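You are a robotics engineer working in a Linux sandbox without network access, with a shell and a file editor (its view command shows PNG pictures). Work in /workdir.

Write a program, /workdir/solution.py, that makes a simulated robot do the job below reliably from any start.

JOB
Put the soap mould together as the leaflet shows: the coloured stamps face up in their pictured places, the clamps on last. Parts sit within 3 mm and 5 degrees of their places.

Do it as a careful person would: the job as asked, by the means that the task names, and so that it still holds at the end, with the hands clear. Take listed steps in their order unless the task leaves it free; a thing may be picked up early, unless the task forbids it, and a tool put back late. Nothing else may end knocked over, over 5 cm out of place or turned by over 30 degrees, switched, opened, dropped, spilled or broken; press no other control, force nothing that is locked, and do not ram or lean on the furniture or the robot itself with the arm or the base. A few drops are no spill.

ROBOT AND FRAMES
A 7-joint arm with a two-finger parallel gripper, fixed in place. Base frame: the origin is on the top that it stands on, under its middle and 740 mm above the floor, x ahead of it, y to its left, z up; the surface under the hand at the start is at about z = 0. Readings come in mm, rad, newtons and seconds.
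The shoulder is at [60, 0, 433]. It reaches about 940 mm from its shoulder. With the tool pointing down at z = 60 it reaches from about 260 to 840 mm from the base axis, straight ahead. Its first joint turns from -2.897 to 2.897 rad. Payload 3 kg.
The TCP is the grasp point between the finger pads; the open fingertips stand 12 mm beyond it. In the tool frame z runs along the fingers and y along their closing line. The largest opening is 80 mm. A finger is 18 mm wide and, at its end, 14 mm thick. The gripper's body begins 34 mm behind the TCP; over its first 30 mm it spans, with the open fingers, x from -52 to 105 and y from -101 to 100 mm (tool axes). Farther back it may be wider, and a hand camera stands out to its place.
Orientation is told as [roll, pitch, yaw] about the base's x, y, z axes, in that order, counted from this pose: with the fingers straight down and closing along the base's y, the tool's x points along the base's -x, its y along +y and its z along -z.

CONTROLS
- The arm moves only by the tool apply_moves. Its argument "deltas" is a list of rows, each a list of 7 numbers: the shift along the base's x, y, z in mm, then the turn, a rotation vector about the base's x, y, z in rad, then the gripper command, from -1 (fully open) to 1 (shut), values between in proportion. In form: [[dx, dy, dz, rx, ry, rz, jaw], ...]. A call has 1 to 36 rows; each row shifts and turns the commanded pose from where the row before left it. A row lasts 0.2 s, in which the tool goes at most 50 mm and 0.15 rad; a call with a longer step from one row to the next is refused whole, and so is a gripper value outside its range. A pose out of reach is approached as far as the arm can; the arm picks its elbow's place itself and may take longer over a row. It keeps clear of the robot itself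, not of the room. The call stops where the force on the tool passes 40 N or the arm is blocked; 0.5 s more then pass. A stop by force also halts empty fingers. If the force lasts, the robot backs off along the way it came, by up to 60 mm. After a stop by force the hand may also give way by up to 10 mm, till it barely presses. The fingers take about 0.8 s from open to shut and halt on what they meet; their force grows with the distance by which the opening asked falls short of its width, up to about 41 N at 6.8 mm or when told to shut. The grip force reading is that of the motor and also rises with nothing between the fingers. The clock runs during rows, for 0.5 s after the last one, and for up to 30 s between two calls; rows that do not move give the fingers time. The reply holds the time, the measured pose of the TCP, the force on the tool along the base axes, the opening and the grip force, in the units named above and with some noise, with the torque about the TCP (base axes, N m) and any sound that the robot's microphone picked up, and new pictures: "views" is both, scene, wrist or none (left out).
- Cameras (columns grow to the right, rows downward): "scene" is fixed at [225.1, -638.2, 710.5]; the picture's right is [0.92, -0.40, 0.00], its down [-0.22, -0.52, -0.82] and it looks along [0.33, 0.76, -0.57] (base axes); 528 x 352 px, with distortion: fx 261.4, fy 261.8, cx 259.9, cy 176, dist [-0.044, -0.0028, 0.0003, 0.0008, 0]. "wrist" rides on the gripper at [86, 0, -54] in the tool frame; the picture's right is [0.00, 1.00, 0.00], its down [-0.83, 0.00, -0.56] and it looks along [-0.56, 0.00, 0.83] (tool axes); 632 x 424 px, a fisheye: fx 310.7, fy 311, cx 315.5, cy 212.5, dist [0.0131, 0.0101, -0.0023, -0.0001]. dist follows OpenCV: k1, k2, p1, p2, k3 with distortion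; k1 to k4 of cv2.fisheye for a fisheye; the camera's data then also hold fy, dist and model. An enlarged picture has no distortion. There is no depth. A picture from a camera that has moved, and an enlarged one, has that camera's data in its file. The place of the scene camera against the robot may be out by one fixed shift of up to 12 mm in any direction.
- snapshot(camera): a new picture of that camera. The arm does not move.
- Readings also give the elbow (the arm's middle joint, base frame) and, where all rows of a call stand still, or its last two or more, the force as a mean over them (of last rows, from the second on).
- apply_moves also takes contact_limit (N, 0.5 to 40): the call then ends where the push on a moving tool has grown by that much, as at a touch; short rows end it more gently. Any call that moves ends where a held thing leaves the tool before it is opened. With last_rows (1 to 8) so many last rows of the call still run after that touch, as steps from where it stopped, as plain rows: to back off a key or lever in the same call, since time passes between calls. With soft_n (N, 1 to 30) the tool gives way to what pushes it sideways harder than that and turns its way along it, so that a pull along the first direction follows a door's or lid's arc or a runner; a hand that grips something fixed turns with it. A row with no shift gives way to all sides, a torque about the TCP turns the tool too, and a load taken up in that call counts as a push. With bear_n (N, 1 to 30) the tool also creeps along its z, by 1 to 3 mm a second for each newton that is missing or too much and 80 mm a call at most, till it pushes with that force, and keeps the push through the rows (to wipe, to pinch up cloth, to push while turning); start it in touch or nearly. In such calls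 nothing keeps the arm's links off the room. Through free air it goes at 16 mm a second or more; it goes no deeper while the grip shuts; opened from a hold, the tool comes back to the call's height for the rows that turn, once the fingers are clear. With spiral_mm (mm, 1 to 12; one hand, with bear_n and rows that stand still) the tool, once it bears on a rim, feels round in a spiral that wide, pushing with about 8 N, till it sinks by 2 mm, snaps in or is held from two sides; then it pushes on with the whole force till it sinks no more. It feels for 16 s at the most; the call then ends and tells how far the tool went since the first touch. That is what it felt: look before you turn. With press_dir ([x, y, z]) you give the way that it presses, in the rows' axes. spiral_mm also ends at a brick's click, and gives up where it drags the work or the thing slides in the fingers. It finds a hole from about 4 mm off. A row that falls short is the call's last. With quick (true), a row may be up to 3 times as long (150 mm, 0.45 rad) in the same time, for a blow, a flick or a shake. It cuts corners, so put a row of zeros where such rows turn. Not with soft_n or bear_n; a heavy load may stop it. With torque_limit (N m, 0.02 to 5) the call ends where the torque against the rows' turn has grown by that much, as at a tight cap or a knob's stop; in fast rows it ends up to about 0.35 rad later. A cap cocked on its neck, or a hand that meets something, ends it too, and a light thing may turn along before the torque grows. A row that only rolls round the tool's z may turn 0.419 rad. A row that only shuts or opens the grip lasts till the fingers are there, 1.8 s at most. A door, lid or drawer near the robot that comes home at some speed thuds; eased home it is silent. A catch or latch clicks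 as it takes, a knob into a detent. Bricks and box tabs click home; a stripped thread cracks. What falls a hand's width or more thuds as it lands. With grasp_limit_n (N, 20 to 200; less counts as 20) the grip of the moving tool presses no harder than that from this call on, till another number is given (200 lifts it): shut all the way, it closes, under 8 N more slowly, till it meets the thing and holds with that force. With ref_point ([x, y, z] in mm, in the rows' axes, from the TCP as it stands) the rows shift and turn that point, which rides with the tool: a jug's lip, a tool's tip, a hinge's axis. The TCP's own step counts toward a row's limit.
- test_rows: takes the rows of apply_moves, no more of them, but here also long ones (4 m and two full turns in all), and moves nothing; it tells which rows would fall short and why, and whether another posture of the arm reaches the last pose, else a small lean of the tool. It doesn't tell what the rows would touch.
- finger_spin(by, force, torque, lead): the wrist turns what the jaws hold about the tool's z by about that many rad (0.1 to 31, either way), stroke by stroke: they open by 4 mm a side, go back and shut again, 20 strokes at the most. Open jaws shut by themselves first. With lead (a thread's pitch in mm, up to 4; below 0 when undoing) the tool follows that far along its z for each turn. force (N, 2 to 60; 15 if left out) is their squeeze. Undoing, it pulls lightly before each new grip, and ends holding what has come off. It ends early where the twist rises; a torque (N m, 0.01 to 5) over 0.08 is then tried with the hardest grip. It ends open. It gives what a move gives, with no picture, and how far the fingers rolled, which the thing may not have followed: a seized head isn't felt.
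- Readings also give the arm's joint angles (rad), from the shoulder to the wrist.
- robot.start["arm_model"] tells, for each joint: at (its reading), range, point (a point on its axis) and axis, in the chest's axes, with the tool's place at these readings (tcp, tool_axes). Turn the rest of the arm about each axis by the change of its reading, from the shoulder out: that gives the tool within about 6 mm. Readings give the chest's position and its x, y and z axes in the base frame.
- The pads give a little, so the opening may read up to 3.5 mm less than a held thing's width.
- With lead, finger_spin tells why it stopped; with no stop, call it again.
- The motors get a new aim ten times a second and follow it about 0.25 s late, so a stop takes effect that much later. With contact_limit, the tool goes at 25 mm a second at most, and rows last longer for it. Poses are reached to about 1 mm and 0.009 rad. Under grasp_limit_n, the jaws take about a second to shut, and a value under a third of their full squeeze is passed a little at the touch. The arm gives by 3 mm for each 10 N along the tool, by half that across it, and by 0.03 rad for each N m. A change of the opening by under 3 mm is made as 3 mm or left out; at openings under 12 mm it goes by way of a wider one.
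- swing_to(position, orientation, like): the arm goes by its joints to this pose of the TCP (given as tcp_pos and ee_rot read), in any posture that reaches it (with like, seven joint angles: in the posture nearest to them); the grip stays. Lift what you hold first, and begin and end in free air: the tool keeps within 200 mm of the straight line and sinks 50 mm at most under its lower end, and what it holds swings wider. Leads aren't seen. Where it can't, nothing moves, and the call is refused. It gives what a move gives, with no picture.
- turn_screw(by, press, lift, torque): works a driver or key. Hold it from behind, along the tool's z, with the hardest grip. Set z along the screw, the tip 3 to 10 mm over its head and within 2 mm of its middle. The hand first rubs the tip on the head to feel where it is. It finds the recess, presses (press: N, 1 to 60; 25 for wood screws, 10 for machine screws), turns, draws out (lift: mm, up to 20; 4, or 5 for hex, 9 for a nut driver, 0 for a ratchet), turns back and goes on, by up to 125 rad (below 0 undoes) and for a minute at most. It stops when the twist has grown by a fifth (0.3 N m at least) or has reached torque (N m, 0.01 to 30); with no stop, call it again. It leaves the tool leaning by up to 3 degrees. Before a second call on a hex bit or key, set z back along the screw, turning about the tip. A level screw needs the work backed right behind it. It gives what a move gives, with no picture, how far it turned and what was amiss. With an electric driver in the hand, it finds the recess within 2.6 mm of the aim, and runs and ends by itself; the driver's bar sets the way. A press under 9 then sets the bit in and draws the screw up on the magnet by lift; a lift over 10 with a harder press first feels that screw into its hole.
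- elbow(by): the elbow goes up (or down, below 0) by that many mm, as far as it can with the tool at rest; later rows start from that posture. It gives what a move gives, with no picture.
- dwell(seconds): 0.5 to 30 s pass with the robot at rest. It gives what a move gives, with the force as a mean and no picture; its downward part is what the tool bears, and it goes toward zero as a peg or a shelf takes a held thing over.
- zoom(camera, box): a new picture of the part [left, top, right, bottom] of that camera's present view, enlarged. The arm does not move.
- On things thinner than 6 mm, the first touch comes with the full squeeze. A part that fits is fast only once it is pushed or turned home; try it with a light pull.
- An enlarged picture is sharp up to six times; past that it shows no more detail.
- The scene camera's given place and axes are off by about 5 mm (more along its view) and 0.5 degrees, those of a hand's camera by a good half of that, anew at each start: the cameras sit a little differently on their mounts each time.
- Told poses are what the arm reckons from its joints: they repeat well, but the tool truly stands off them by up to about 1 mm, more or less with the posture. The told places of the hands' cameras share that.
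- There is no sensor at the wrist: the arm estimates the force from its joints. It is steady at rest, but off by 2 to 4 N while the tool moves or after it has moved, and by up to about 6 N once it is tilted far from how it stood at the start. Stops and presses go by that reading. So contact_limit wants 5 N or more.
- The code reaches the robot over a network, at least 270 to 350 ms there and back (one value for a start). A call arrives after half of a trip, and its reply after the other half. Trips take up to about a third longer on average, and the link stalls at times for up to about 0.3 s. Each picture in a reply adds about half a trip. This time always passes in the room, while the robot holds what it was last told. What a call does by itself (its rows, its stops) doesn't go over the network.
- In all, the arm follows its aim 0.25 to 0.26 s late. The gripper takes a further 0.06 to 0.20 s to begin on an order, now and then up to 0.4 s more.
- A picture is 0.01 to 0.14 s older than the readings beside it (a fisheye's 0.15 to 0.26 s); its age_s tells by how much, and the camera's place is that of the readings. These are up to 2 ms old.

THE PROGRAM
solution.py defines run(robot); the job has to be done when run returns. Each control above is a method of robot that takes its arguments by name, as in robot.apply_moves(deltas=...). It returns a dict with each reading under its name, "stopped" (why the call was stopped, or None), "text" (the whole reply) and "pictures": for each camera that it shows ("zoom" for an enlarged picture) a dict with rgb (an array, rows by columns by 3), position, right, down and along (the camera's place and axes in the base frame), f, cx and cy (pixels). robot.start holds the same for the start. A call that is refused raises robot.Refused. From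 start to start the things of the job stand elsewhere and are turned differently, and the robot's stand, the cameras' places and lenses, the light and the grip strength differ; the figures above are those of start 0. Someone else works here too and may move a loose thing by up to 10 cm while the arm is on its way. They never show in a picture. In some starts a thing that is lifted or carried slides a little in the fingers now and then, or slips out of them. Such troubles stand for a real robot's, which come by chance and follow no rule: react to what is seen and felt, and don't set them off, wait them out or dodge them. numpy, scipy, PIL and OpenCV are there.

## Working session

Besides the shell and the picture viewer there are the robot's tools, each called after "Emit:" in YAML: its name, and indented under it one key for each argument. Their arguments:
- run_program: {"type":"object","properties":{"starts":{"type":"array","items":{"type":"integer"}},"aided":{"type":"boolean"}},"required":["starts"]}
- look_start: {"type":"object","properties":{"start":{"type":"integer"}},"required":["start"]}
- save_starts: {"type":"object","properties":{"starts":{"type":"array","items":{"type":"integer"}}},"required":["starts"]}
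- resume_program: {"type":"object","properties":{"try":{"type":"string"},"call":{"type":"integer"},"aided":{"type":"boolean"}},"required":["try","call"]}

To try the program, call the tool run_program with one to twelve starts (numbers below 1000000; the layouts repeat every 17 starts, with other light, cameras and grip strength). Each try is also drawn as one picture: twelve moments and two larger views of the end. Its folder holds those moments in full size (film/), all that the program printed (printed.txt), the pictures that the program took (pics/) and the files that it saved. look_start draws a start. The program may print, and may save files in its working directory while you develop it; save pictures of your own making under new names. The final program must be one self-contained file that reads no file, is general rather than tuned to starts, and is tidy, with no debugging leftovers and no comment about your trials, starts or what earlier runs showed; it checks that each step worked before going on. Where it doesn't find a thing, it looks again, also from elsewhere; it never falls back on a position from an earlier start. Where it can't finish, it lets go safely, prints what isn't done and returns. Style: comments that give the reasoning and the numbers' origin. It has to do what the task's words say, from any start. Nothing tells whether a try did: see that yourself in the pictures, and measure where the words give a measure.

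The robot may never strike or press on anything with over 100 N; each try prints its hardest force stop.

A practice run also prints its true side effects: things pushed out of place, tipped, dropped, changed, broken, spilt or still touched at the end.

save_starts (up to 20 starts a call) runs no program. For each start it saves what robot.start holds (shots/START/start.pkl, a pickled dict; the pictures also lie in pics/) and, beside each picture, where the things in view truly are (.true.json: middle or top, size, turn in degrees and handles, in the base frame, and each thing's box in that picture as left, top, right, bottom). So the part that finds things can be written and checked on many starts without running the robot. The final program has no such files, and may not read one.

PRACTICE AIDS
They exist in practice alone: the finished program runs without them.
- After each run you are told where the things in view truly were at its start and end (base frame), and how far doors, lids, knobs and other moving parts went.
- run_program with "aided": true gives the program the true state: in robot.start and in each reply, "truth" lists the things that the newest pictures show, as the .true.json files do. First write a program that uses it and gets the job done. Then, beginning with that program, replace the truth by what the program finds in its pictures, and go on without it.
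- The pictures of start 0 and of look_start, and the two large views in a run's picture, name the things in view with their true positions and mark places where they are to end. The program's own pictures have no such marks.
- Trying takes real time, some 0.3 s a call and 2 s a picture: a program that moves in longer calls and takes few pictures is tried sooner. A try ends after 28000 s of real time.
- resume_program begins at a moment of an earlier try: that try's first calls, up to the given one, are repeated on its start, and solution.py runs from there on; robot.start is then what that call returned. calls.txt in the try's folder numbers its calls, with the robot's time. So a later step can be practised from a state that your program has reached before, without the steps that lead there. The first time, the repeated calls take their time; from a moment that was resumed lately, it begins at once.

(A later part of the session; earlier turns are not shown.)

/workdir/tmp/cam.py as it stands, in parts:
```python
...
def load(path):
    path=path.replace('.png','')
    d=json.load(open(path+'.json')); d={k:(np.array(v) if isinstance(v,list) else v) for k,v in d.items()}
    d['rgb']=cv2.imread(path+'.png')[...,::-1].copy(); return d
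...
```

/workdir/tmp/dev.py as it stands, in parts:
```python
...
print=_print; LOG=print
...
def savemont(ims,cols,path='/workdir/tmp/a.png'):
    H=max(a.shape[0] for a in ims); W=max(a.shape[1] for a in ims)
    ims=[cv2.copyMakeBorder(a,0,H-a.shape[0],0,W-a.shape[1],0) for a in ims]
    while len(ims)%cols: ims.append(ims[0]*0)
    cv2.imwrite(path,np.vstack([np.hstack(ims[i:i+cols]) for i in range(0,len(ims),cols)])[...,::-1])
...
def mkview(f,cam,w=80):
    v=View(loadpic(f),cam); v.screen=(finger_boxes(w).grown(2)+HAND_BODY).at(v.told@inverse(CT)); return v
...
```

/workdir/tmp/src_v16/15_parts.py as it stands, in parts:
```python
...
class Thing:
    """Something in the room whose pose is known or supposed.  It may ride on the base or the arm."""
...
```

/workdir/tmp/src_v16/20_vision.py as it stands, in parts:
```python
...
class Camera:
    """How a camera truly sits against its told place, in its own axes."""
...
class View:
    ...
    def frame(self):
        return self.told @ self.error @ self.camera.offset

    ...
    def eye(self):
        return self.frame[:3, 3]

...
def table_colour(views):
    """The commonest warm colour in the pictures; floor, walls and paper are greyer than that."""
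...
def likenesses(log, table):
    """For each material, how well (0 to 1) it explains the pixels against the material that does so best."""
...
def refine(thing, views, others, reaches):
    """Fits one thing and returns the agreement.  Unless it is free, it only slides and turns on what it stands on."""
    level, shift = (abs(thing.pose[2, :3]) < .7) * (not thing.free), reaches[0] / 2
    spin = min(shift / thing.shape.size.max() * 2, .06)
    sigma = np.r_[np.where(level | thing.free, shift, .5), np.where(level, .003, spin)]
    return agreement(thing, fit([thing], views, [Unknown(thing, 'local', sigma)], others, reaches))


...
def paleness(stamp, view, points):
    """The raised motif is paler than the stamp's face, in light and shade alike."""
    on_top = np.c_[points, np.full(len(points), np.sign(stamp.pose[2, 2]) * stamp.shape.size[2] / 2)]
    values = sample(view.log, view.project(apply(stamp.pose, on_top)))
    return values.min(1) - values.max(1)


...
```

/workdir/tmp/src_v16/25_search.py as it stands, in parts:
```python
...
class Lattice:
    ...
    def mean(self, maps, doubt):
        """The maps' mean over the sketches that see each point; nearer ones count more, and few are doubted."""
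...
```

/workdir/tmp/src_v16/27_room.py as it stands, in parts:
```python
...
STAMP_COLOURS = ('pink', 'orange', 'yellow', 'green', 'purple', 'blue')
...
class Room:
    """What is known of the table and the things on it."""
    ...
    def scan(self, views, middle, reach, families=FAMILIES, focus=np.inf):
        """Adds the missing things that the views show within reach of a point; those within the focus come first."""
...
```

View /workdir/tmp/z172.png

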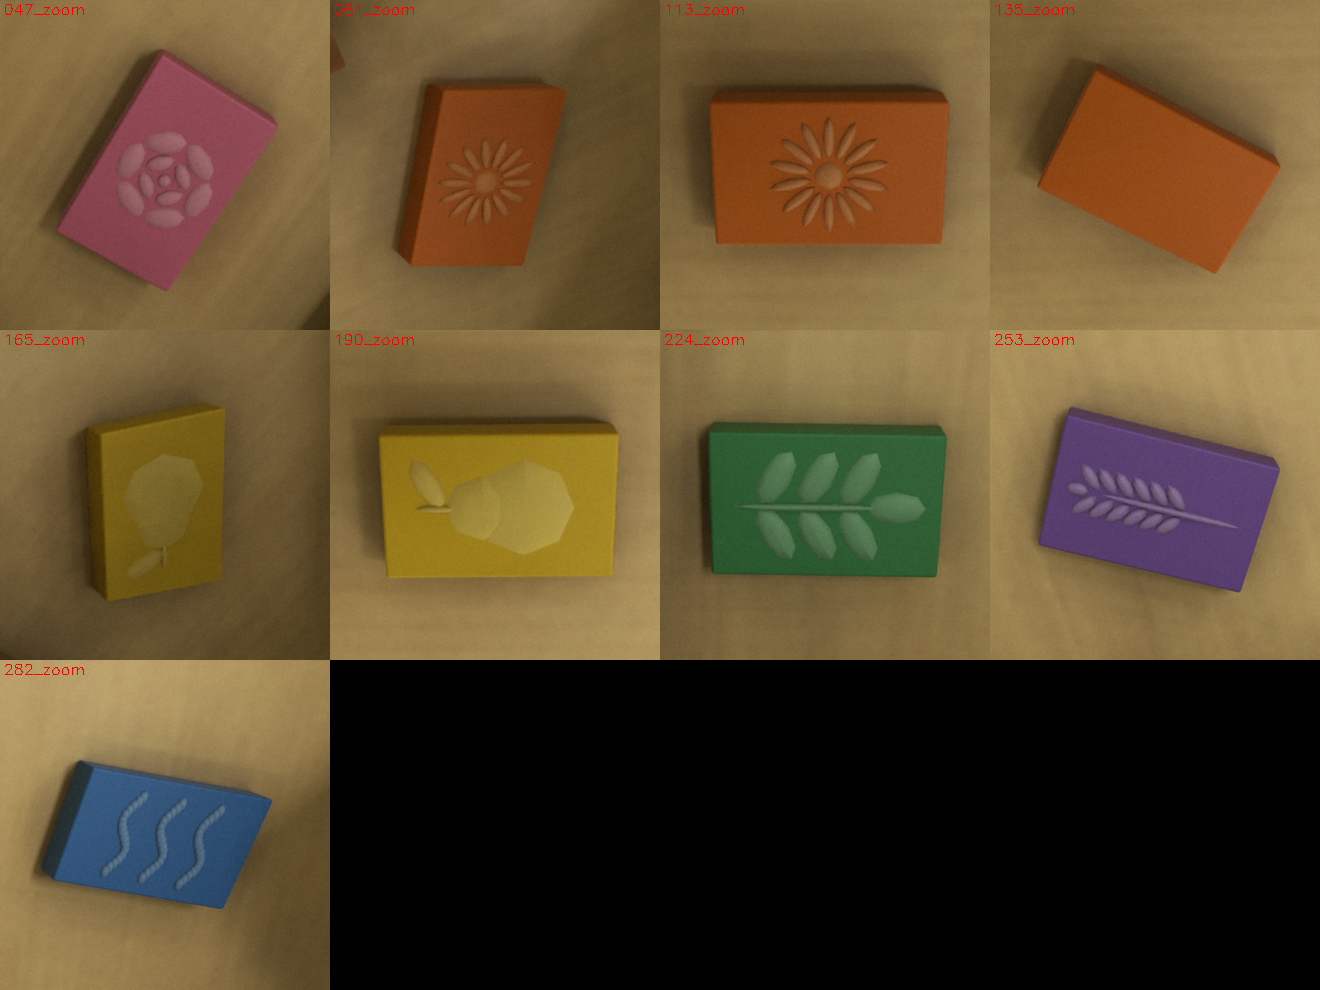

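```bash
cd /workdir; cat src/27_room.py; cat src/25_search.py | sed -n 1,160p | grep -n "def \|class " 
```

```text
# ---------------------------------------------------------------- the room

STAMP_COLOURS = ('pink', 'orange', 'yellow', 'green', 'purple', 'blue')
# All that is on the table, in the order of the search: large and tall things first, since they hide the others.
# The kinds of one family look alike.
FAMILIES = ([(('leaflet',), None), (('base',), None), (('side', 'side', 'end', 'end'), None),
             (('long rest', 'short rest'), None), (('long divider', 'short divider', 'short divider'), None),
             (('clamp', 'clamp'), None)] + [(('stamp',), colour) for colour in STAMP_COLOURS])
COUNT = {kind: kinds.count(kind) for kinds, _ in FAMILIES for kind in kinds}
HALF_TURNS = [np.eye(3)] + [turn(axis, math.pi) for axis in range(3)]
# A true thing shows over half of its edges and a mean colour gain over 0.4; shadows and clutter show under 0.3 of the edges.
LEAST_EDGES, LEAST_GAIN = .36, .25
LEAST_MATCH = 27       # what a third of a stamp's top gives; less is glare, or a corner of something


def best_sketches(points, sketches, count):
    """Those that show the points largest."""
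    def worth(sketch):
        _, distance, visible = sketch.find(apply(inverse(sketch.frame), points))
        return (visible / distance ** 2).sum()

    return sorted(filter(worth, sketches), key=worth, reverse=True)[:count]


def alike(thing, other):
    """Whether two supposed things fill the same room, to within 3 mm."""
    corners, others = (apply(one.pose, one.shape.corners()) for one in (thing, other))
    return np.linalg.norm(corners[:, None] - others, axis=2).min(1).max() < 3


def on_end(frame):
    return abs(frame[2, 0]) > .9


def leanings(thing):
    """The thing's pose, and those that it may have sunk into: on its end in a slot, a plank leans by up to 5 degrees."""
    if thing.kind == 'stamp' or not on_end(thing.pose):
        return [thing.pose]
    foot = pose([-np.sign(thing.pose[2, 0]) * thing.shape.size[0] / 2, 0, 0])
    return [thing.pose @ foot @ pose(rotation=turn(2, lean * DEG)) @ inverse(foot) for lean in np.arange(-6, 7, 1.5)]


def turn_like(thing, other):
    """Of the half turns that leave the thing's outline as it is, takes the one that is nearest to the other's pose."""
    thing.pose = max((thing.pose @ pose(rotation=half) for half in HALF_TURNS),
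                     key=lambda frame: np.trace(frame[:3, :3].T @ other.pose[:3, :3]))


def turn_to_cuts(thing, views, others):
    """A silhouette is the same any way round; its notches and grooves, or its label, tell how a thing lies."""
    blockers = boxes_of(others)

    def label(frame, view):
        points = apply(frame, [(x, (LABEL[2] + LABEL[3]) / 2, 12) for x in range(LABEL[0], LABEL[1], 4)])
        return -likenesses(sample(view.log, view.project(points)), view.camera.table)['wood'].mean()

    def cuts(frame, view):
        triples, normals = thing.shape.openings
        triples, normals = apply(frame, triples), normals @ frame[:3, :3].T
        to_eye = view.eye - triples[:, 0]
        seen = view.shows((triples + normals[:, None]).reshape(-1, 3), blockers).reshape(-1, 3).all(1)
        weight = seen * np.maximum((unit(to_eye) * normals).sum(1) - .15, 0) * view.lens['f'] / np.linalg.norm(to_eye, axis=1)
        # An opening differs from the face on both of its sides; wood figure does so by under 0.15.
        values = sample(view.log, view.project(triples))
        contrast = np.linalg.norm(values[:, 1:] - values[:, :1], axis=2).min(1)
        return weight @ (np.minimum(contrast, .6) - .15)

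    frames = [thing.pose @ pose(rotation=half) for half in (HALF_TURNS if thing.kind in RIMS else HALF_TURNS[::3])]
    scores = [sum((label if thing.kind == 'base' else cuts)(frame, view) for view in views) for frame in frames]
    thing.pose = frames[np.argmax(scores)]
    if thing.kind == 'end' and thing.pose[2, 2] < 0:         # its two edges are alike, so the upper one counts as its top
        thing.pose = thing.pose @ pose(rotation=turn(1, math.pi))


def calibrate(base, views, others):
    """Finds how the camera truly sits, from views of the base with the hand turned in different ways.

    The mount is off by several mm, more than the base's edges lie apart.  So the base is first
    found in each view by itself, and the mount that makes those places agree starts the joint fit.
    """
    camera, corners, sightings = views[0].camera, base.shape.corners(), []
    for view in views:
        trials = [Thing('base', nudged(base.pose, [x, y, 0, 0, 0, 0])) for x, y in ((0, 0), (6, 6), (-6, 6), (6, -6), (-6, -6))]
        scores = [agreement(trial, fit([trial], [view], [Unknown(trial, 'local', [8, 8, 8, .01, .01, .01])], others, (10, 5, 2.5, 1.2)))
                  for trial in trials]
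        sightings.append((view.told, apply(inverse(view.frame) @ trials[np.argmax(scores)].pose, corners)))
    mount_sigma = np.array([3, 3, 4, .007, .007, .007])
    x0, y0, yaw0 = *base.pose[:2, 3], yaw_of(base.pose)

    def poses(values):
        x, y, yaw = values[6:]
        return nudged(np.eye(4), values[:6] * mount_sigma), pose((x0 + x, y0 + y, 12), turn(2, yaw0 + yaw * DEG))

    def misses(values):
        mount, place = poses(values)
        return np.r_[np.ravel([apply(told @ mount, seen) - apply(place, corners) for told, seen in sightings]), values[:6]]

    mount = Unknown(camera, 'offset', mount_sigma)
    camera.offset, base.pose = poses(least_squares(misses, np.zeros(9), loss='soft_l1').x)
    place = Unknown(base, 'local', [10, 10, .05, .0005, .0005, .02])
    errors = [Unknown(view, 'error', [.3, .3, .3, .0007, .0007, .0007]) for view in views]
    return agreement(base, fit([base], views, [mount, place] + errors, others, (2, 1.2, .8)))


class Room:
    """What is known of the table and the things on it."""

    def __init__(self):
        self.things = []
        self.outline = SHOULDER[:2] + 1100 * np.array([[-1, -1], [1, -1], [1, 1], [-1, 1]])
        self.walls = Boxes()
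        self.forgotten = []                      # a thing is often found again as it was
        self.unseen = Boxes()                    # where the hand has met something that no picture showed
        self.random = np.random.default_rng(0)

    def all(self, kind, colour=None):
        return [thing for thing in self.things if (thing.kind, thing.colour) == (kind, colour)]

    def loose(self, kind, colour=None):
        return [thing for thing in self.all(kind, colour) if thing.carrier is None]

    def without(self, *things):
        return [thing for thing in self.things if thing not in things]

    def parts_in(self, hull):
        """The loose parts that are supposed to be in this space."""
        return [thing for thing in self.things if thing.kind in RIMS and not thing.carrier and thing.hull.gap(hull, 0) < -3]

    def lacks(self, kinds, colour):
        return any(len(self.all(kind, colour)) < COUNT[kind] for kind in kinds)

    def lost(self):
        """What was lost from sight and has not turned up elsewhere: it may be there after all."""
        return [thing for thing in self.forgotten if self.lacks([thing.kind], thing.colour)]

    def sketch(self, views):
        sketches = [Sketch(view) for view in views]
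        for sketch in sketches:
            sketch.draw(self.outline, self.things)
        return sketches

    def find_table(self, views):
        sketches = self.sketch(views)
        lattice = Lattice(sketches, self.outline.min(0), self.outline.max(0), [0])
        top, spots = lattice.mean([sketch.like['table'] for sketch in sketches], .05)[..., 0] > .4, lattice.points[:, :, 0, :2]
        count, labels = cv2.connectedComponents(cv2.morphologyEx(np.uint8(top), cv2.MORPH_OPEN, np.ones((5, 5))))
        near = np.linalg.norm(spots - SHOULDER[:2], axis=-1) < 330
        # The things on it may cut it into several patches; those of other furniture do not come so near.
        cells = np.bincount(labels[near & top], minlength=count) * (np.arange(count) > 0)
        ours = (cells > cells.max() / 12)[labels]
        # Its far corners are out of sight, but it is a rectangle.
        self.outline = cv2.convexHull(cv2.boxPoints(cv2.minAreaRect(spots[ours])))[:, 0].astype(float)
        # A robot needs some 600 mm round it; any edge that is further off may have a wall just behind it.
        for a, b in zip(self.outline, np.roll(self.outline, -1, 0)):
            frame = pose([*(a + b) / 2, 0], turn(2, math.atan2(*(b - a)[::-1])))
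            if apply(inverse(frame), SHOULDER)[1] > 590:
                reach = np.linalg.norm(b - a) / 2
                self.walls += Boxes.spanning((-reach, reach, -200, -15, -100, 1500)).at(frame)

    def review(self, views):
        """Fits the loose things that the views show well, and returns those that they contradict."""
        sketches, gone = self.sketch(views), []
        for thing in [thing for thing in self.things if thing.carrier is None and thing.kind not in ('base', 'leaflet')]:
            owned = [(sketch.owner == id(thing)) & (sketch.depth < 450) for sketch in sketches]
            area = sum(((sketch.depth[part] / sketch.FOCUS) ** 2).sum() for sketch, part in zip(sketches, owned))
            if area > .4 * thing.shape.size.prod() / thing.shape.size.min():
                colour, table = (np.concatenate([values[part] for values, part in zip(maps, owned)]).mean()
                                 for maps in zip(*((sketch.agreed, sketch.like['table']) for sketch in sketches)))
                # Shade takes the colour of wood and white away; their edges then have to be all the clearer.
                least = LEAST_EDGES if colour > .35 else .55 if table < .5 and not thing.colour else None
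                if not least or refine(thing, views, self.without(thing), (7, 3.5, 1.5)) < least:
                    gone.append(thing)
        return gone

    def scan(self, views, middle, reach, families=FAMILIES, focus=np.inf):
        """Adds the missing things that the views show within reach of a point; those within the focus come first."""
        sketches = self.sketch(views)
        lattice = Lattice(sketches, np.maximum(middle[:2] - reach, self.outline.min(0)),
                          np.minimum(middle[:2] + reach, self.outline.max(0)))
        spots = lattice.points[:, :, 0, :2]
        nearness = 1 / (1 + ((spots - middle[:2]) ** 2).sum(-1) / focus ** 2)
        for kinds, colour in families:
            untried, size = inside(self.outline, spots) > 5, SHAPES[kinds[0]].size
            for _ in range(len(kinds) + 4):
                if not self.lacks(kinds, colour):
                    break
                gains = {sketch: sketch.gain(colour or MATERIAL_OF[kinds[0]]) for sketch in sketches}
                volume = lattice.mean([gain.mean(1) for gain in gains.values()], .3)
                worth = untried * cv2.GaussianBlur(np.maximum(volume.max(2), 0), (0, 0), np.median(size) / 4 / lattice.PITCH)
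                worth *= (worth > .08) * nearness
                if not worth.any():
                    break
                distance = np.linalg.norm(spots - spots[np.unravel_index(worth.argmax(), worth.shape)], axis=-1)
                volume *= (distance < size.max() / 3 + 10)[..., None]
                seeds = lattice.points[volume > .6 * volume.max()]
                chosen = best_sketches(seeds, sketches, 6)
                thing = self._identify(kinds, colour, seeds, chosen, [gains[sketch] for sketch in chosen])
                if thing and self._admit(thing):
                    for sketch in sketches:
                        sketch.draw(self.outline, self.things)
                else:
                    untried &= distance > size.max() / 3 + 10

    def _suggestions(self, kind, spot):
        """Poses near the spot with a part standing in the middle of a rest's slot: either may point to the other."""
        for other in self.things:
            if np.linalg.norm(other.pose[:2, 3] - spot) < 220:
                part, rest = (other.kind, kind) if kind in SLOTS else (kind, other.kind)
                size, level = SHAPES[part].size, pose((*other.pose[:2, 3], 0), turn(2, yaw_of(other.pose)))
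                for y in [y for y, thickness in SLOTS[rest] if thickness == size[1]] if REST_OF.get(part) == rest else ():
                    if kind == part:
                        yield level @ pose((0, y, SLOT_FLOOR + size[2] / 2))
                    else:
                        yield from (level @ pose(rotation=half) @ pose((0, -y, 10)) for half in HALF_TURNS[::3])

    def _identify(self, kinds, colour, seeds, sketches, gains):
        """The thing that explains the seeds best, by its silhouette and then by its edges, or None."""
        def silhouette(thing):
            return np.ravel(silhouette_gain(thing.shape, thing.pose[None, :3, :3], thing.pose[None, :3, 3], sketches, gains))

        # Things mostly lie level, and often stand in the slots; the other poses have to do better to be believed.
        trials = [(1.1, Thing(kind, frame)) for kind in sorted(set(kinds)) for frame in self._suggestions(kind, seeds[:, :2].mean(0))]
        trials += [(1.05, Thing(thing.kind, frame, colour, thing.free)) for thing in self.forgotten
                   if thing.kind in kinds and thing.colour == colour for frame in leanings(thing)]
        trials += [(1 - .06 * aloft - .05 * aslant, Thing(kind, frame, colour, bool(aloft)))
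                   for kind in sorted(set(kinds)) for frame, aloft, aslant in hunt(kind, seeds, sketches, gains, self.random)]
        matches = np.array([trust * match(*silhouette(thing)) for trust, thing in trials])
        tried, best = [], (0, None, None)
        for k in np.argsort(-matches):
            trust, thing = trials[k]
            least = LEAST_MATCH * (.6 if trust > 1 else 1)        # a glimpse will do for what is expected there
            if matches[k] < max(.8 * matches.max(), least) or any(alike(thing, other) for other in tried):
                continue
            tried.append(Thing(thing.kind, thing.pose, colour))
            views = [sketch.view for sketch in best_sketches(apply(thing.pose, thing.shape.corners()), sketches, 3)]
            doubt = max(4, thing.shape.size.max() / 40)
            edges = refine(thing, views, self.things, (2 * doubt, doubt, doubt / 2, doubt / 4))
            gain, area = silhouette(thing)
            thing.score, worth = trust * edges * gain / (area + 1), trust * edges * match(gain, area)
            if len(self.all(thing.kind, colour)) >= COUNT[thing.kind]:
                worth *= .85                     # there are enough of this kind already
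            VERBOSE > 1 and LOG('    ', thing.name, trust, f'{matches[k]:.0f} {match(gain, area):.0f} {gain / (area + 1):.2f} e {edges:.2f}', thing.pose[:3, 3], thing.pose[2, :3])
            if edges > LEAST_EDGES and gain > LEAST_GAIN * area and worth > best[0] and thing.hull.gap(ROBOT, 0) > -3:
                best = worth, thing, views
        _, thing, views = best
        VERBOSE and LOG('  ?', kinds[0], seeds.mean(0).round(), len(seeds), f'{matches.max():.0f}', thing and (thing.name, thing.pose[:3, 3].round(), round(float(thing.score), 2)))
        if thing and thing.kind not in ('stamp', 'leaflet'):
            turn_to_cuts(thing, views, self.things)
            # The notches of a plank on its end hardly show from above, but it stands turned as it was put there.
            for old in self.forgotten:
                if old.kind == thing.kind and on_end(old.pose) and on_end(thing.pose) and old.hull.gap(thing.hull) < 10:
                    turn_like(thing, old)
            refine(thing, views, self.things, (2, 1))
        return thing

    def _admit(self, thing):
        """Takes the thing in, if it is better borne out than the loose ones that it overlaps or that have its name."""
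        rivals = [other for other in self.things if thing.boxes.gap(other.boxes, 0) < -4]
        namesakes = [other for other in self.all(thing.kind, thing.colour) if other not in rivals]
        if len(namesakes) >= COUNT[thing.kind]:
            rivals.append(min(namesakes, key=lambda other: other.score))
        if any(other.score >= thing.score for other in rivals):
            return False
        self.things = self.without(*rivals) + [thing]
        return True
3:class Sketch:
12:    def __init__(self, view):
25:    def draw(self, outline, things):
35:    def add(self, thing):
45:    def gain(self, material):
54:    def find(self, local):
64:def inside(outline, points):
70:class Lattice:
74:    def __init__(self, sketches, low, high, heights=(4, 10, 20, 32, 44, 58, 74)):
80:    def mean(self, maps, doubt):
89:def silhouette_gain(shape, rotations, positions, sketches, gains):
106:def match(gain, area):
111:def hunt(kind, seeds, sketches, gains, random):
128:    def vary(rotations, spin, tilt):
132:    def score(rotations, positions, aloft):
```

```bash
cd /workdir && cat src/40_plan.py
```

```text
# ---------------------------------------------------------------- planning grips and ways

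TRAVEL_Z = 175.0               # a held part then passes well over the mould and the rests, which are under 80 mm high
FREE_AIR = 25.0                # mm all round the hand where a swing begins or ends
ROOM_TO_TAKE, ROOM_TO_LEAVE = 9.0, 2.5      # mm between each open finger and the part; seated stamps stand 20 mm apart
# Where it is cramped, the hand makes do with less: (what that costs, mm round the hand, mm beside the part).
CLEARANCES = ((0, 5, ROOM_TO_TAKE), (1.5, 3, 6), (4, 1, 4))
EFFORT = 40                    # so many grips without a way out are tried before the hand makes do with less room
BLADE_GAP, BLADE_HEIGHT = 8.0, 3.0          # mm that a blade keeps from a thing while it slides in, and from the table


def hand_boxes(opening):
    return finger_boxes(opening) + HAND_BODY + CAMERA_BOX


def lowest(boxes):
    return (boxes.centre[:, 2] - (abs(boxes.axes[:, 2]) * boxes.half).sum(1)).min()


def highest(boxes):
    return (boxes.centre[:, 2] + (abs(boxes.axes[:, 2]) * boxes.half).sum(1)).max(initial=0)


class Grip:
    """The tool's pose in a part's frame, the width between the pads, how deep they reach, and how awkward it is."""

    def __init__(self, tool, width, bite, cost=0.0):
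        self.tool, self.width, self.bite, self.cost = tool, width, bite, cost


@functools.lru_cache(None)
def grips_for(kind):
    """All grips, with their tool poses and costs.  The fingers come over any face, leaning about their closing line."""
    size, grips, axes = SHAPES[kind].size, [], np.eye(3)
    for close, over in itertools.permutations(range(3), 2):
        if size[close] > FULL_OPENING - 2 * ROOM_TO_TAKE:
            continue
        along = 3 - close - over
        most = max(size[along] / 2 - 8, 0)
        offsets = [s * d for d in (0, 10, 20, 35, 55, 75, 100) if d <= most for s in ((1, -1) if d else (1,))]
        bites = [d for d in (3.2, 5, 6, 10, 14, 20) if d < size[over] and (d > 4 or size[over] < 5)]
        for face, side, lean, offset, bite in itertools.product(
                (1, -1), (1, -1), np.arange(-40, 41, 10) * DEG, offsets, bites):
            z, y = -face * axes[over], side * axes[close]
            x = np.cross(y, z)
            reach = 12 * math.cos(lean) + 9 * abs(math.sin(lean))        # from the TCP to the pad's deepest corner
            tool = pose(offset * axes[along] - (size[over] / 2 - bite + reach) * z - 6 * math.sin(lean) * x,
                        np.c_[x, y, z] @ turn(1, lean))
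            # Its weight twists a part out of a grip that is off its middle, shallow or on a pad's corner.
            cost = (abs(offset) / (8 + .2 * most)) ** 1.3 + 12 / bite + (lean / (25 * DEG)) ** 2 + size[close] / 30
            # Only the near end shows how far along itself a plain plank sits in the fingers.
            if kind not in ('stamp', 'side') and abs(apply(tool, CAMERA_BOX.centre[0])[0]) < size[0] / 2 + 17:
                cost += 3
            grips.append(Grip(tool, size[close], bite, cost))
    return grips, np.array([grip.tool for grip in grips]), np.array([grip.cost for grip in grips])


class Way:
    """Tool poses from a working pose out into free air, and the arm's posture at the last."""

    def __init__(self, poses, joints):
        self.poses, self.joints = poses, joints


class Target:
    """Where a part is to go: into a place, turned as one of its seats, or (without a place) on to the table.

    A plank that serves as a blade goes on from there by the level shifts of a stroke.
    """

    def __init__(self, seat, place=None, stroke=(), cost=0.0):
        self.seat, self.place, self.stroke, self.cost = seat, place, stroke, cost
        self.depth, self.drop = (place.rims[0], max(place.drop, 0)) if place else (0, 0)

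    @property
    def pose(self):
        return self.place.holder.pose @ self.seat if self.place else self.seat


def targets_in(place):
    return [Target(seat, place) for seat in place.seats]


class Plan:
    def __init__(self, part, grip, opening, target, fetch, cost):
        self.part, self.grip, self.opening, self.target, self.fetch, self.cost = part, grip, opening, target, fetch, cost


class Planner:
    def __init__(self, model, room, mount):
        self.model, self.room, self.mount = model, room, mount      # mount: the camera in the tool's frame

    def obstacles(self, *left_out):
        return boxes_of(self.room.without(*left_out)) + ROBOT + self.room.walls

    def obstacles_aloft(self, held=None):
        """An empty hand may be looking for something; it keeps off where that last stood, and 10 mm more in case it leans."""
        latest = {} if held else {thing.name: thing for thing in self.room.lost()}
        return self.obstacles(held) + boxes_of(thing for thing in latest.values() if lowest(thing.hull) < 10).grown(10)

    def arm_is_clear(self, joints):
        """Whether the forearm keeps off the walls and the leaflet, and where it leans low, off the mould and the rests."""
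        fixed = boxes_of(thing for thing in self.room.things if thing.kind not in RIMS or isinstance(thing.carrier, Thing))
        return self.model.forearm(joints).gap(fixed + self.room.walls, 11) > 10

    def can_swing_to(self, joints, lean):
        """The robot swings only to postures whose elbow leans little, and not as far round as its pole, 2.5 rad to the left."""
        return joints is not None and abs(joints[2]) < lean and joints[0] < 2.05 and self.arm_is_clear(joints)

    @staticmethod
    def fits(hand, tool, obstacles, margin):
        placed = hand.at(tool)
        return lowest(placed) > .6 and placed.gap(obstacles, margin + 1) > margin

    def way_out(self, tool, hand, load, rise, obstacles, margin):
        """Rises by at least `rise`, then goes on into free air at the travel height: upright if it can, else aslant."""
        joints = self.model.solve(tool)
        if joints is None or not self.arm_is_clear(joints):
            return None
        body, bearing = hand + load, polar(tool[:3, 3])[1]
        # The load has to get over the other things, and the empty hand over the load as it stands.
        climb = np.array([0, 0, max(TRAVEL_Z - tool[2, 3], 125 - lowest(body.at(tool)), rise + 20,
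                                    highest(load.at(tool)) + FREE_AIR - lowest(hand.at(tool)))])
        asides = [turn(2, bearing + angle * DEG) @ [length, 0, 0] for length in (70, 140) for angle in (0, 180, -50, 50, -100, 100)]
        for first, aside, level in ([(rise + 20, aside, 0) for aside in [np.zeros(3)] + asides[:2]]
                                    + [(rise, aside, level) for level in (0, .6) for aside in asides]):
            up = np.array([0, 0, min(first, climb[2] - 10)])
            poses = [tool] + [shifted(tool, offset) for offset in [up] + [up + level * aside] * (level > 0) + [climb + aside]]
            if body.at(poses[-1]).gap(obstacles, FREE_AIR + 1) < FREE_AIR:
                continue
            steps = [p for a, b in zip(poses, poses[1:]) for p in between(a, b, 20)]
            if not all(self.fits(hand, p, obstacles, margin) for p in steps):
                continue
            if not all(load.at(p).gap(obstacles, 1) > .5 for p in steps if p[2, 3] - tool[2, 3] >= rise):
                continue
            # The empty hand goes this way too, and must not go sideways while its fingers are round a tall load.
            slant = [p for a, b in zip(poses[1:], poses[2:]) for p in between(a, b, 6) if aside.any()]
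            if not all(hand.at(p).gap(load.at(tool), 4) > 3 for p in slant):
                continue
            posture = joints
            for step in steps[1::2] + poses[-1:]:
                posture = None if posture is None else self.model.solve(step, posture)
            plain = None if posture is None else self.model.solve(poses[-1])
            if self.can_swing_to(plain, .4):
                return Way(poses, plain)
        return None

    def bring(self, part, grip, target, obstacles, slack=None):
        """The way out from the target, along which the part is brought.

        A plan keeps room for a grip that comes out otherwise.  A grip that is had needs none, but may let go higher by a slack.
        """
        hand, high = hand_boxes(grip.width + 2 * ROOM_TO_LEAVE), target.drop + (slack or 0)
        tool = shifted(target.pose @ grip.tool, [0, 0, high])
        margin = .5 if target.place or slack is not None else 4 if target.stroke else 10
        stops = [shifted(tool, shift) for shift in target.stroke]
        steps = [step for a, b in zip([tool] + stops, stops) for step in between(a, b, 25)]
        if (not all(self.fits(hand, step, obstacles, margin) for step in stops + [tool] + steps)
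                or any(self.model.solve(stop) is None for stop in stops)):
            return None
        return self.way_out(tool, hand, part.shape.boxes.at(inverse(grip.tool)),
                            max(target.depth + 8 - high, grip.bite + 5), obstacles, margin)

    def plan(self, part, targets, refused=(), closing=None):
        """The handiest grip that takes the part from where it is to one of the targets, or None.

        If the fingers are round the part already, `closing` gives their closing line in its frame.
        """
        grips, tools, costs = grips_for(part.kind)
        obstacles, rise, ranked = self.obstacles(part), self.rise_for(part), []
        for n, target in enumerate(targets):
            ends = [frame @ tools for frame in (part.pose, target.pose)]
            # The tool points down more than sideways, and its fingers close about level.
            good = np.all([(end[:, 2, 2] < -.3) & (abs(end[:, 2, 1]) < .5) for end in ends], 0)
            good &= closing is None or tools[:, :3, 1] @ closing > .9
            if target.place and on_end(target.pose):        # the camera has to look down past a part on end to see its slot
                good &= (ends[1] @ self.mount)[:, 2, 2] < -.7
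            total = costs + target.cost + sum(self._strain(end) for end in ends)
            for grip in refused:        # grips like one that has failed come last
                total += 4 * (abs(tools - grip.tool) < [.2, .2, .2, 12]).all((1, 2))
            ranked += [(total[k], k, n) for k in np.flatnonzero(good)]
        ranked.sort()
        hopeless = set()
        for loss, margin, beside in CLEARANCES:
            fetches, tried = {}, 0
            for cost, k, n in ranked:
                grip, target = grips[k], targets[n]
                if (k, n) in hopeless or fetches.get(k, True) is None:
                    continue
                hand, tool = hand_boxes(grip.width + 2 * beside), part.pose @ grip.tool
                if (not self.fits(hand, tool, obstacles, margin) or self.model.solve(tool) is None
                        or part.shape.hull.at(inverse(grip.tool)).gap(HAND_BODY + CAMERA_BOX, 6) < 5):
                    fetches[k] = None
                elif not self.bring(part, grip, target, obstacles):
                    hopeless.add((k, n))
                else:
                    fetches[k] = self.way_out(tool, hand, part.shape.boxes.at(inverse(grip.tool)),
                                              max(rise, grip.bite + 5), obstacles, margin)
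                    if fetches[k]:
                        return Plan(part, grip, grip.width + 2 * beside, target, fetches[k], cost + loss)
                    tried += 1
                    if tried > EFFORT:
                        break
        return None

    def slides(self, thing, lengths, step):
        """The level shifts, of these lengths and `step` apart from the thing's own axes, by which it can slide without meeting anything."""
        obstacles = self.obstacles(thing)
        least = min(thing.hull.gap(obstacles, 9), 8) - .5
        for bearing in yaw_of(thing.pose) + np.arange(0, 360, step) * DEG:
            for length in range(5, max(lengths) + 1, 5):
                shift = turn(2, bearing) @ [length, 0, 0]
                moved = thing.hull.at(pose(shift))
                # It may brush along what it lies beside at up to 2 degrees.
                if moved.gap(obstacles, 9) < least - length / 30 or inside(self.room.outline, moved.centre[0]) < 60:
                    break
                if length in lengths:
                    yield shift

    def strokes(self, blade, thing, shifts):
        """Targets from which a plank on its edge can slide in behind the thing, and push it by one of the (cost, shift)."""
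        obstacles, hull, size, targets = self.obstacles(blade, thing), blade.shape.hull, blade.shape.size, []
        upright = turn(0, math.pi * (blade.pose[2, 2] < 0))
        for (cost, shift), side, share in itertools.product(shifts, (1, -1), (0, .4, .8, 1)):
            ahead = unit(shift)
            along = side * np.cross(ahead, [0, 0, 1])
            behind = (thing.shape.corners() @ thing.pose[:3, :3].T @ ahead).max() + size[1] / 2 + BLADE_GAP
            # The thing stays 20 mm from the blade's tip, so that it does not roll off round it.
            middle = thing.pose[:3, 3] - behind * ahead + share * (size[0] / 2 - 20) * along
            start = pose([*middle[:2], size[2] / 2 + BLADE_HEIGHT], turn(2, math.atan2(along[1], along[0])) @ upright)
            entries = (shifted(start, out * along) for out in range(0, 260, 10))
            entry = next((entry for entry in entries if hull.at(entry).gap(UNDER_PLATE) > 8), None)
            end = shifted(start, shift + BLADE_GAP * ahead)
            if entry is not None and all(hull.at(step).gap(obstacles, 6) > 5
                                         for step in [entry] + between(entry, start, 60) + between(start, end, 15)):
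                stroke = [stop[:3, 3] - entry[:3, 3] for stop in (start, end)]
                targets += [Target(entry @ pose(rotation=half), stroke=stroke, cost=cost + share) for half in HALF_TURNS[::3]]
        return targets

    def shove(self, thing, shifts):
        """The handiest way in for the shut fingers to push the thing by one of the (cost, shift), and their pose at the end; or None.

        The fingertips go just over the table, or else over what the thing leans on.
        """
        obstacles, hand, trials = self.obstacles(thing), hand_boxes(0), []
        for (cost, shift), twist, pitch, roll, tips in itertools.product(
                shifts, range(0, 360, 30), range(-30, 31, 15), (0, 15, -15), (1.5, max(1.5, highest(thing.hull) - 6))):
            tool = tool_pose(thing.pose[:3, 3], math.atan2(shift[1], shift[0]) + twist * DEG, pitch * DEG)
            tool = nudged(tool, [0, 0, 0, roll * DEG, 0, 0])
            tool[2, 3] += tips - lowest(hand.at(tool))
            # A finger's corner would turn the thing more than a face does.
            trials.append((cost + self._strain(tool[None])[0] + tips / 10 + (twist % 90 > 0), tool, shift))
        for _, tool, shift in sorted(trials, key=lambda trial: trial[0]):
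            ahead = unit(shift)
            starts = (shifted(tool, -back * ahead) for back in itertools.count(0, 3))
            start = next(start for start in starts if hand.at(start).gap(thing.hull) > BLADE_GAP)
            end = shifted(start, shift + BLADE_GAP * ahead)
            steps = [start] + between(start, end, 15)
            if (all(self.fits(hand, step, obstacles, 2) for step in steps) and self.model.solve(end) is not None
                    and any(hand.at(step).gap(thing.hull, 0) < -2 for step in steps)):
                way = self.way_out(start, hand, Boxes(), highest(thing.hull) + 5, obstacles + thing.hull, 2)
                if way:
                    return way, end
        return None

    def openness(self, thing, shift):
        """How much room the hand would have round the thing: it wants 70 mm from the robot's plate and 30 from the rest.

        Beyond 620 mm from the robot it can hardly lean any more.
        """
        moved = thing.hull.at(pose(shift))
        return (moved.gap(UNDER_PLATE, 70) + moved.gap(boxes_of(self.room.without(thing)), 30)
                - max(0, polar(moved.centre[0])[0] - 620) / 4)

    def free_spots(self, part, rotations, shun=SHOULDER, cost=0):
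        """Targets on the emptiest handy patch of the table, away from a point to shun, for the part turned in these ways."""
        obstacles = self.obstacles(part) + self.room.unseen + boxes_of(self.room.lost())
        # What stands on end needs room to fall, and most of all towards the table's edge.
        need = max(part.shape.size[0] * (1 + abs(rotations[0][2, 0])) / 2 + 30, 125)

        def worth(spot):
            gap = min(Boxes([*spot[:2], 40], np.eye(3), [1, 1, 60]).gap(obstacles, need),
                      2 * inside(self.room.outline, spot) - need, np.linalg.norm(spot[:2] - shun[:2]) - 200)
            return gap - abs(polar(spot)[0] - 480) / 20 - np.linalg.norm(spot[:2] - part.pose[:2, 3]) / 100

        spot = max((from_polar(radius, bearing * DEG, 0) for radius in range(330, 700, 45) for bearing in range(-110, 111, 5)),
                   key=worth)
        return [Target(pose(spot + [0, 0, abs(rotation[2]) @ part.shape.size / 2],
                            turn(2, polar(spot)[1] + quarter * math.pi / 2) @ rotation), cost=cost)
                for rotation in rotations for quarter in range(4)]

    def resting_places(self, part, rotations):
        """Targets where the part stays as it is put.

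        A divider on its edge does so only in a slot.  A plank on its end topples from 3 or 4 degrees, so it is safer in one.
        """
        size, up = part.shape.size, abs(rotations[0][2])
        thin, tall = size[1] < THIN and up[1] < .5, up @ size > 100
        seats = [(rest, pose((0, y, SLOT_FLOOR - 10 + up @ size / 2), half @ rotation))
                 for rest in self.room.things for y, thickness in SLOTS.get(rest.kind, ()) if thickness == size[1] and (thin or tall)
                 for rotation in rotations for half in HALF_TURNS[::3]]
        targets = [Target(seat, Place(rest, part.kind, [seat], rims=((SLOT_DEPTH,), .5))) for rest, seat in seats
                   if part.shape.hull.at(rest.pose @ seat).gap(self.obstacles(part, rest), 9) > 8]
        return targets + ([] if thin else self.free_spots(part, rotations, cost=tall * size[0] / 25))

    def vantage(self, points, height, twists, aside):
        """A reachable tool pose and posture from which the camera sees the points from about so far up and aside."""
        middle = points.mean(0)
        radius, bearing = polar(middle)
        obstacles, screens = self.obstacles_aloft(), boxes_of(self.room.all('leaflet')) + ROBOT
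        trials = []
        for (rank, twist), pitch, out, back, up in itertools.product(
                enumerate(twists), (25, 12, 38, 0, -15), (0, 60, -60, 120, -120, 200, -200), (0, 50, 100), (0, 60, 140)):
            tool = tool_pose((0, 0, 0), bearing + twist * DEG, pitch * DEG)
            eye = (from_polar(radius + out, bearing, middle[2] + height + up)
                   - turn(2, bearing + twist * DEG) @ [aside + back, 0, 0])
            tool[:3, 3] = eye - tool[:3, :3] @ self.mount[:3, 3]
            x, y, z = apply(inverse(tool @ self.mount), points).T
            # The picture reaches 39 degrees up; from 15 degrees down the fingers are in it.
            seen = (abs(np.arctan2(x, z)) < 50 * DEG) & (abs(np.arctan2(y, z) + 10 * DEG) < 26 * DEG)
            cost = math.hypot(out, aside + back, height + up) / 40 + 12 * (1 - seen.mean()) + .5 * rank + abs(pitch - 20) / 60
            trials.append((cost + self._strain(tool[None])[0] / 2, tool, eye))
        best = None
        for cost, tool, eye in sorted(trials, key=lambda trial: trial[0])[:400]:
            if best and cost > best[0]:
                break
            cost += 12 * screens.hide(eye, points).mean()
            body = hand_boxes(FULL_OPENING).at(tool)
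            if (not best or cost < best[0]) and lowest(body) > 125 and body.gap(obstacles, 31) > 30:
                joints = self.model.solve(tool)
                if self.can_swing_to(joints, .5):
                    best = cost, tool, joints
        return best and best[1:]

    def swing_is_clear(self, start, end, body, obstacles, floor, margin):
        """Follows the straight way between two postures."""
        for part in np.linspace(0, 1, 3 + int(abs(end - start).max() / .08))[1:-1]:
            joints = start + part * (end - start)
            placed = body.at(self.model.forward(joints)[0])
            if lowest(placed) < floor or placed.gap(obstacles, margin + 1) < margin or not self.arm_is_clear(joints):
                return False
        return True

    @staticmethod
    def _strain(tools):
        """What it costs the arm to hold the tool so.

        It likes its wrist 300 to 730 mm out, the last joint off its stops and the tool within 50 degrees of upright.
        """
        wrist = tools[:, :2, 3] - 250 * tools[:, :2, 2] - SHOULDER[:2]
        radius = np.linalg.norm(wrist, axis=1)
        twist = wrap(np.arctan2(-tools[:, 0, 1], tools[:, 1, 1]) - np.arctan2(wrist[:, 1], wrist[:, 0]) - 45 * DEG)
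        return (np.maximum(0, 300 - radius) / 25 + np.maximum(0, radius - 730) / 15
                + np.maximum(0, abs(twist) - 145 * DEG) / (10 * DEG)
                + 3 * (1 + tools[:, 2, 2]) + 30 * np.maximum(0, tools[:, 2, 2] + .64) ** 2)

    def rise_for(self, part):
        """How far the part must go straight up to be clear of what it stands in or beside."""
        near = [thing for thing in self.room.without(part) if thing.kind != 'leaflet' and part.hull.gap(thing.hull, 9) < 4]
        return max([0] + [highest(thing.hull) - lowest(part.hull) for thing in near]) + 6
```

```bash
cd /workdir && cat > tmp/zs.py <<'E'
exec(open('/workdir/tmp/dev.py').read())
VERBOSE=0
out=[]
for run in sys.argv[2:]:
    ws=sorted(glob.glob(run+'/pics/*_wrist.png'),key=lambda f:int(os.path.basename(f).split('_')[0]))
    num=lambda f:int(os.path.basename(f).split('_')[0])
    cam=Camera(); cam.table=table_colour([mkview(f,cam) for f in ws[1:12]])
    for z in sorted(glob.glob(run+'/pics/*_zoom.png'),key=num):
        pre=[f for f in ws if num(f)<num(z)][-2:]; post=[f for f in ws if num(f)>num(z)][:1]
        vs=[mkview(f,cam) for f in pre]; zv=mkview(z,cam); zv.screen=vs[-1].screen
        h,w=zv.rgb.shape[:2]
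        like=likenesses(zv.log[h//2-20:h//2+20,w//2-20:w//2+20],cam.table)
        col=max(STAMP_COLOURS,key=lambda c:like[c].mean())
        d=zv.frame[:3,:3]@[(w/2-zv.lens['cx'])/zv.lens['f'],(h/2-zv.lens['cy'])/zv.lens['f'],1]
        mid=zv.eye+d*(6-zv.eye[2])/d[2]
        room=Room(); room.scan(vs,mid,120,[(('stamp',),col)],90)
        if not room.things: print('miss',z,col); continue
        s=room.things[0]; s.free=True
        e=refine(s,[zv],[],(8,4,2,1))
        out.append((z,post,col,s.pose,cam.table,e))
        field=np.array(list(itertools.product(np.arange(-20,21),np.arange(-12,13))))
        p=np.percentile(paleness(s,zv,field),[40,94])
        print(z[5:],col,f'{e:.2f} {p[1]-p[0]:.3f}',(h,w),flush=True)
pickle.dump(out,open(sys.argv[1],'wb'))
E
R=(runs/069_*); (timeout 550 python3 tmp/zs.py tmp/zs_a.pkl ${R[@]:0:6} > tmp/zs_a.txt 2>&1 &); timeout 550 python3 tmp/zs.py tmp/zs_b.pkl ${R[@]:6:6} runs/068_* > tmp/zs_b.txt 2>&1; sleep 5; cat tmp/zs_a.txt tmp/zs_b.txt | awk '{print $2,$4,$3,$1}' | sort | awk '{printf "%s %s(%s) ", ($1!=l?"\n"$1:""),$2,substr($4,10,3); l=$1}'; grep 172 tmp/zs_a.txt
```

```text
blue 0.230(175)  0.234(182)  0.239(175)  0.272(183)  0.285(174)  0.308(169)  0.308(172)  0.310(182)  0.318(207)  0.332(177)  0.347(179)  0.354(176)  0.357(207)  0.362(175)  0.364(176)  0.376(177)  0.377(187)  0.380(174) 
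green 0.117(174)  0.173(180)  0.183(175)  0.183(172)  0.186(183)  0.198(179)  0.211(176)  0.216(182)  0.216(176)  0.236(187)  0.241(187)  0.246(207)  0.247(169)  0.247(177) 
orange 0.103(172)  0.214(169)  0.247(179)  0.258(176)  0.264(176)  0.283(172)  0.353(177)  0.355(177)  0.367(183)  0.385(176)  0.390(187)  0.411(172)  0.413(179)  0.414(169)  0.422(175)  0.431(182)  0.437(187)  0.446(207)  0.525(207)  0.525(180)  0.531(174)  0.535(177)  0.538(177)  0.540(180) 
pink 0.149(183)  0.153(179)  0.169(182)  0.177(183)  0.185(177)  0.189(187)  0.191(179)  0.192(172)  0.195(187)  0.197(176)  0.199(177)  0.201(176)  0.201(169)  0.201(177)  0.204(187)  0.206(175)  0.207(207)  0.208(174)  0.208(180)  0.211(179)  0.213(177) 
purple 0.171(175)  0.178(174)  0.181(176)  0.190(179)  0.206(183)  0.209(182)  0.213(169)  0.215(180)  0.219(175)  0.219(177)  0.220(207)  0.221(207)  0.235(187)  0.237(207)  0.241(187) 
runs/069_start172/pics/253_zoom.png purple() 
runs/069_start180/pics/232_zoom.png blue() 
yellow 0.193(172)  0.401(172)  0.416(176)  0.420(183)  0.424(179)  0.445(187)  0.462(176)  0.479(175)  0.496(169)  0.500(182)  0.504(176)  0.511(176)  0.512(174)  0.523(177)  0.526(180)  0.533(207)  0.534(179)  0.548(177)  0.560(179)  0.560(207) 069_start172/pics/047_zoom.png pink 0.79 0.192 (632, 632)
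069_start172/pics/081_zoom.png orange 0.88 0.283 (632, 632)
069_start172/pics/113_zoom.png orange 0.62 0.411 (632, 632)
069_start172/pics/135_zoom.png orange 0.89 0.103 (632, 632)
069_start172/pics/165_zoom.png yellow 0.53 0.193 (632, 632)
069_start172/pics/190_zoom.png yellow 0.88 0.401 (632, 632)
069_start172/pics/224_zoom.png green 0.91 0.183 (632, 632)
miss runs/069_start172/pics/253_zoom.png purple
069_start172/pics/282_zoom.png blue 0.86 0.308 (632, 632)
```

```bash
cd /workdir && cat > tmp/zt.py <<'E'
exec(open('/workdir/tmp/dev.py').read())
D=pickle.load(open('tmp/zs_a.pkl','rb'))+pickle.load(open('tmp/zs_b.pkl','rb'))
P=.2
gx,gy=np.meshgrid(np.arange(-25,25.01,P),np.arange(-15,15.01,P))
res=[];ims=[]
for z,post,col,T,tab,e in D:
    cam=Camera(); cam.table=tab; v=mkview(z,cam); s=Thing('stamp',T,col)
    pal=paleness(s,v,np.c_[gx.ravel(),gy.ravel()]).reshape(gx.shape)
    r=[]
    for a in (.5,.8):
        sm=cv2.GaussianBlur(pal,(0,0),a/P)
        bp=sm-cv2.GaussianBlur(pal,(0,0),3/P)
        f=(abs(gx)<=20)&(abs(gy)<=12)
        p=np.percentile(sm[f],[40,94])
        # null: corner patches
        c=(abs(gx)>21)&(abs(gy)>8)&(abs(gx)<24)&(abs(gy)<14)
        hp=pal-sm
        r+=[p[1]-p[0], bp[f].std(), np.median([ (sm[c&(gx*i>0)&(gy*j>0)]).std() for i in(1,-1) for j in (1,-1)])]
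    res.append((col,r,z[14:17]+'/'+z[23:26],sm))
for col in STAMP_COLOURS:
    R=sorted([x for x in res if x[0]==col],key=lambda x:x[1][0])
    for x in R[:3]: print(col,x[2],np.round(x[1],3).tolist()); ims.append(np.repeat(np.uint8(np.clip((x[3]-np.median(x[3]))*600+80,0,255))[...,None],3,2))
    print('   max null',np.max([x[1][2] for x in R]).round(3),np.max([x[1][5] for x in R]).round(3))
savemont(ims,6)
E
python3 tmp/zt.py | sed 's/\([0-9]\.[0-9]\{3\}\)[0-9]*/\1/g'
```

```text
pink 183/051 [0.143, 0.037, 0.002, 0.127, 0.031, 0.002]
pink 179/067 [0.144, 0.038, 0.002, 0.131, 0.031, 0.002]
pink 182/048 [0.164, 0.045, 0.003, 0.15, 0.037, 0.002]
   max null 0.004 0.003
orange 172/135 [0.094, 0.008, 0.009, 0.093, 0.006, 0.006]
orange 169/100 [0.178, 0.05, 0.006, 0.143, 0.037, 0.005]
orange 179/126 [0.21, 0.058, 0.007, 0.174, 0.043, 0.005]
   max null 0.015 0.011
yellow 172/165 [0.15, 0.076, 0.01, 0.172, 0.065, 0.007]
yellow 179/181 [0.21, 0.119, 0.009, 0.235, 0.101, 0.007]
yellow 176/186 [0.257, 0.096, 0.005, 0.257, 0.082, 0.004]
   max null 0.044 0.024
green 174/149 [0.09, 0.041, 0.002, 0.085, 0.035, 0.002]
green 180/172 [0.119, 0.059, 0.004, 0.109, 0.05, 0.003]
green 172/224 [0.127, 0.064, 0.004, 0.118, 0.054, 0.002]
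   max null 0.004 0.003
purple 175/183 [0.152, 0.039, 0.005, 0.142, 0.032, 0.004]
purple 174/180 [0.166, 0.038, 0.003, 0.154, 0.031, 0.002]
purple 176/333 [0.169, 0.04, 0.005, 0.159, 0.032, 0.004]
   max null 0.005 0.004
blue 175/247 [0.216, 0.069, 0.006, 0.192, 0.059, 0.004]
blue 182/211 [0.217, 0.068, 0.007, 0.191, 0.058, 0.005]
blue 175/236 [0.22, 0.07, 0.005, 0.197, 0.06, 0.003]
   max null 0.007 0.005
```

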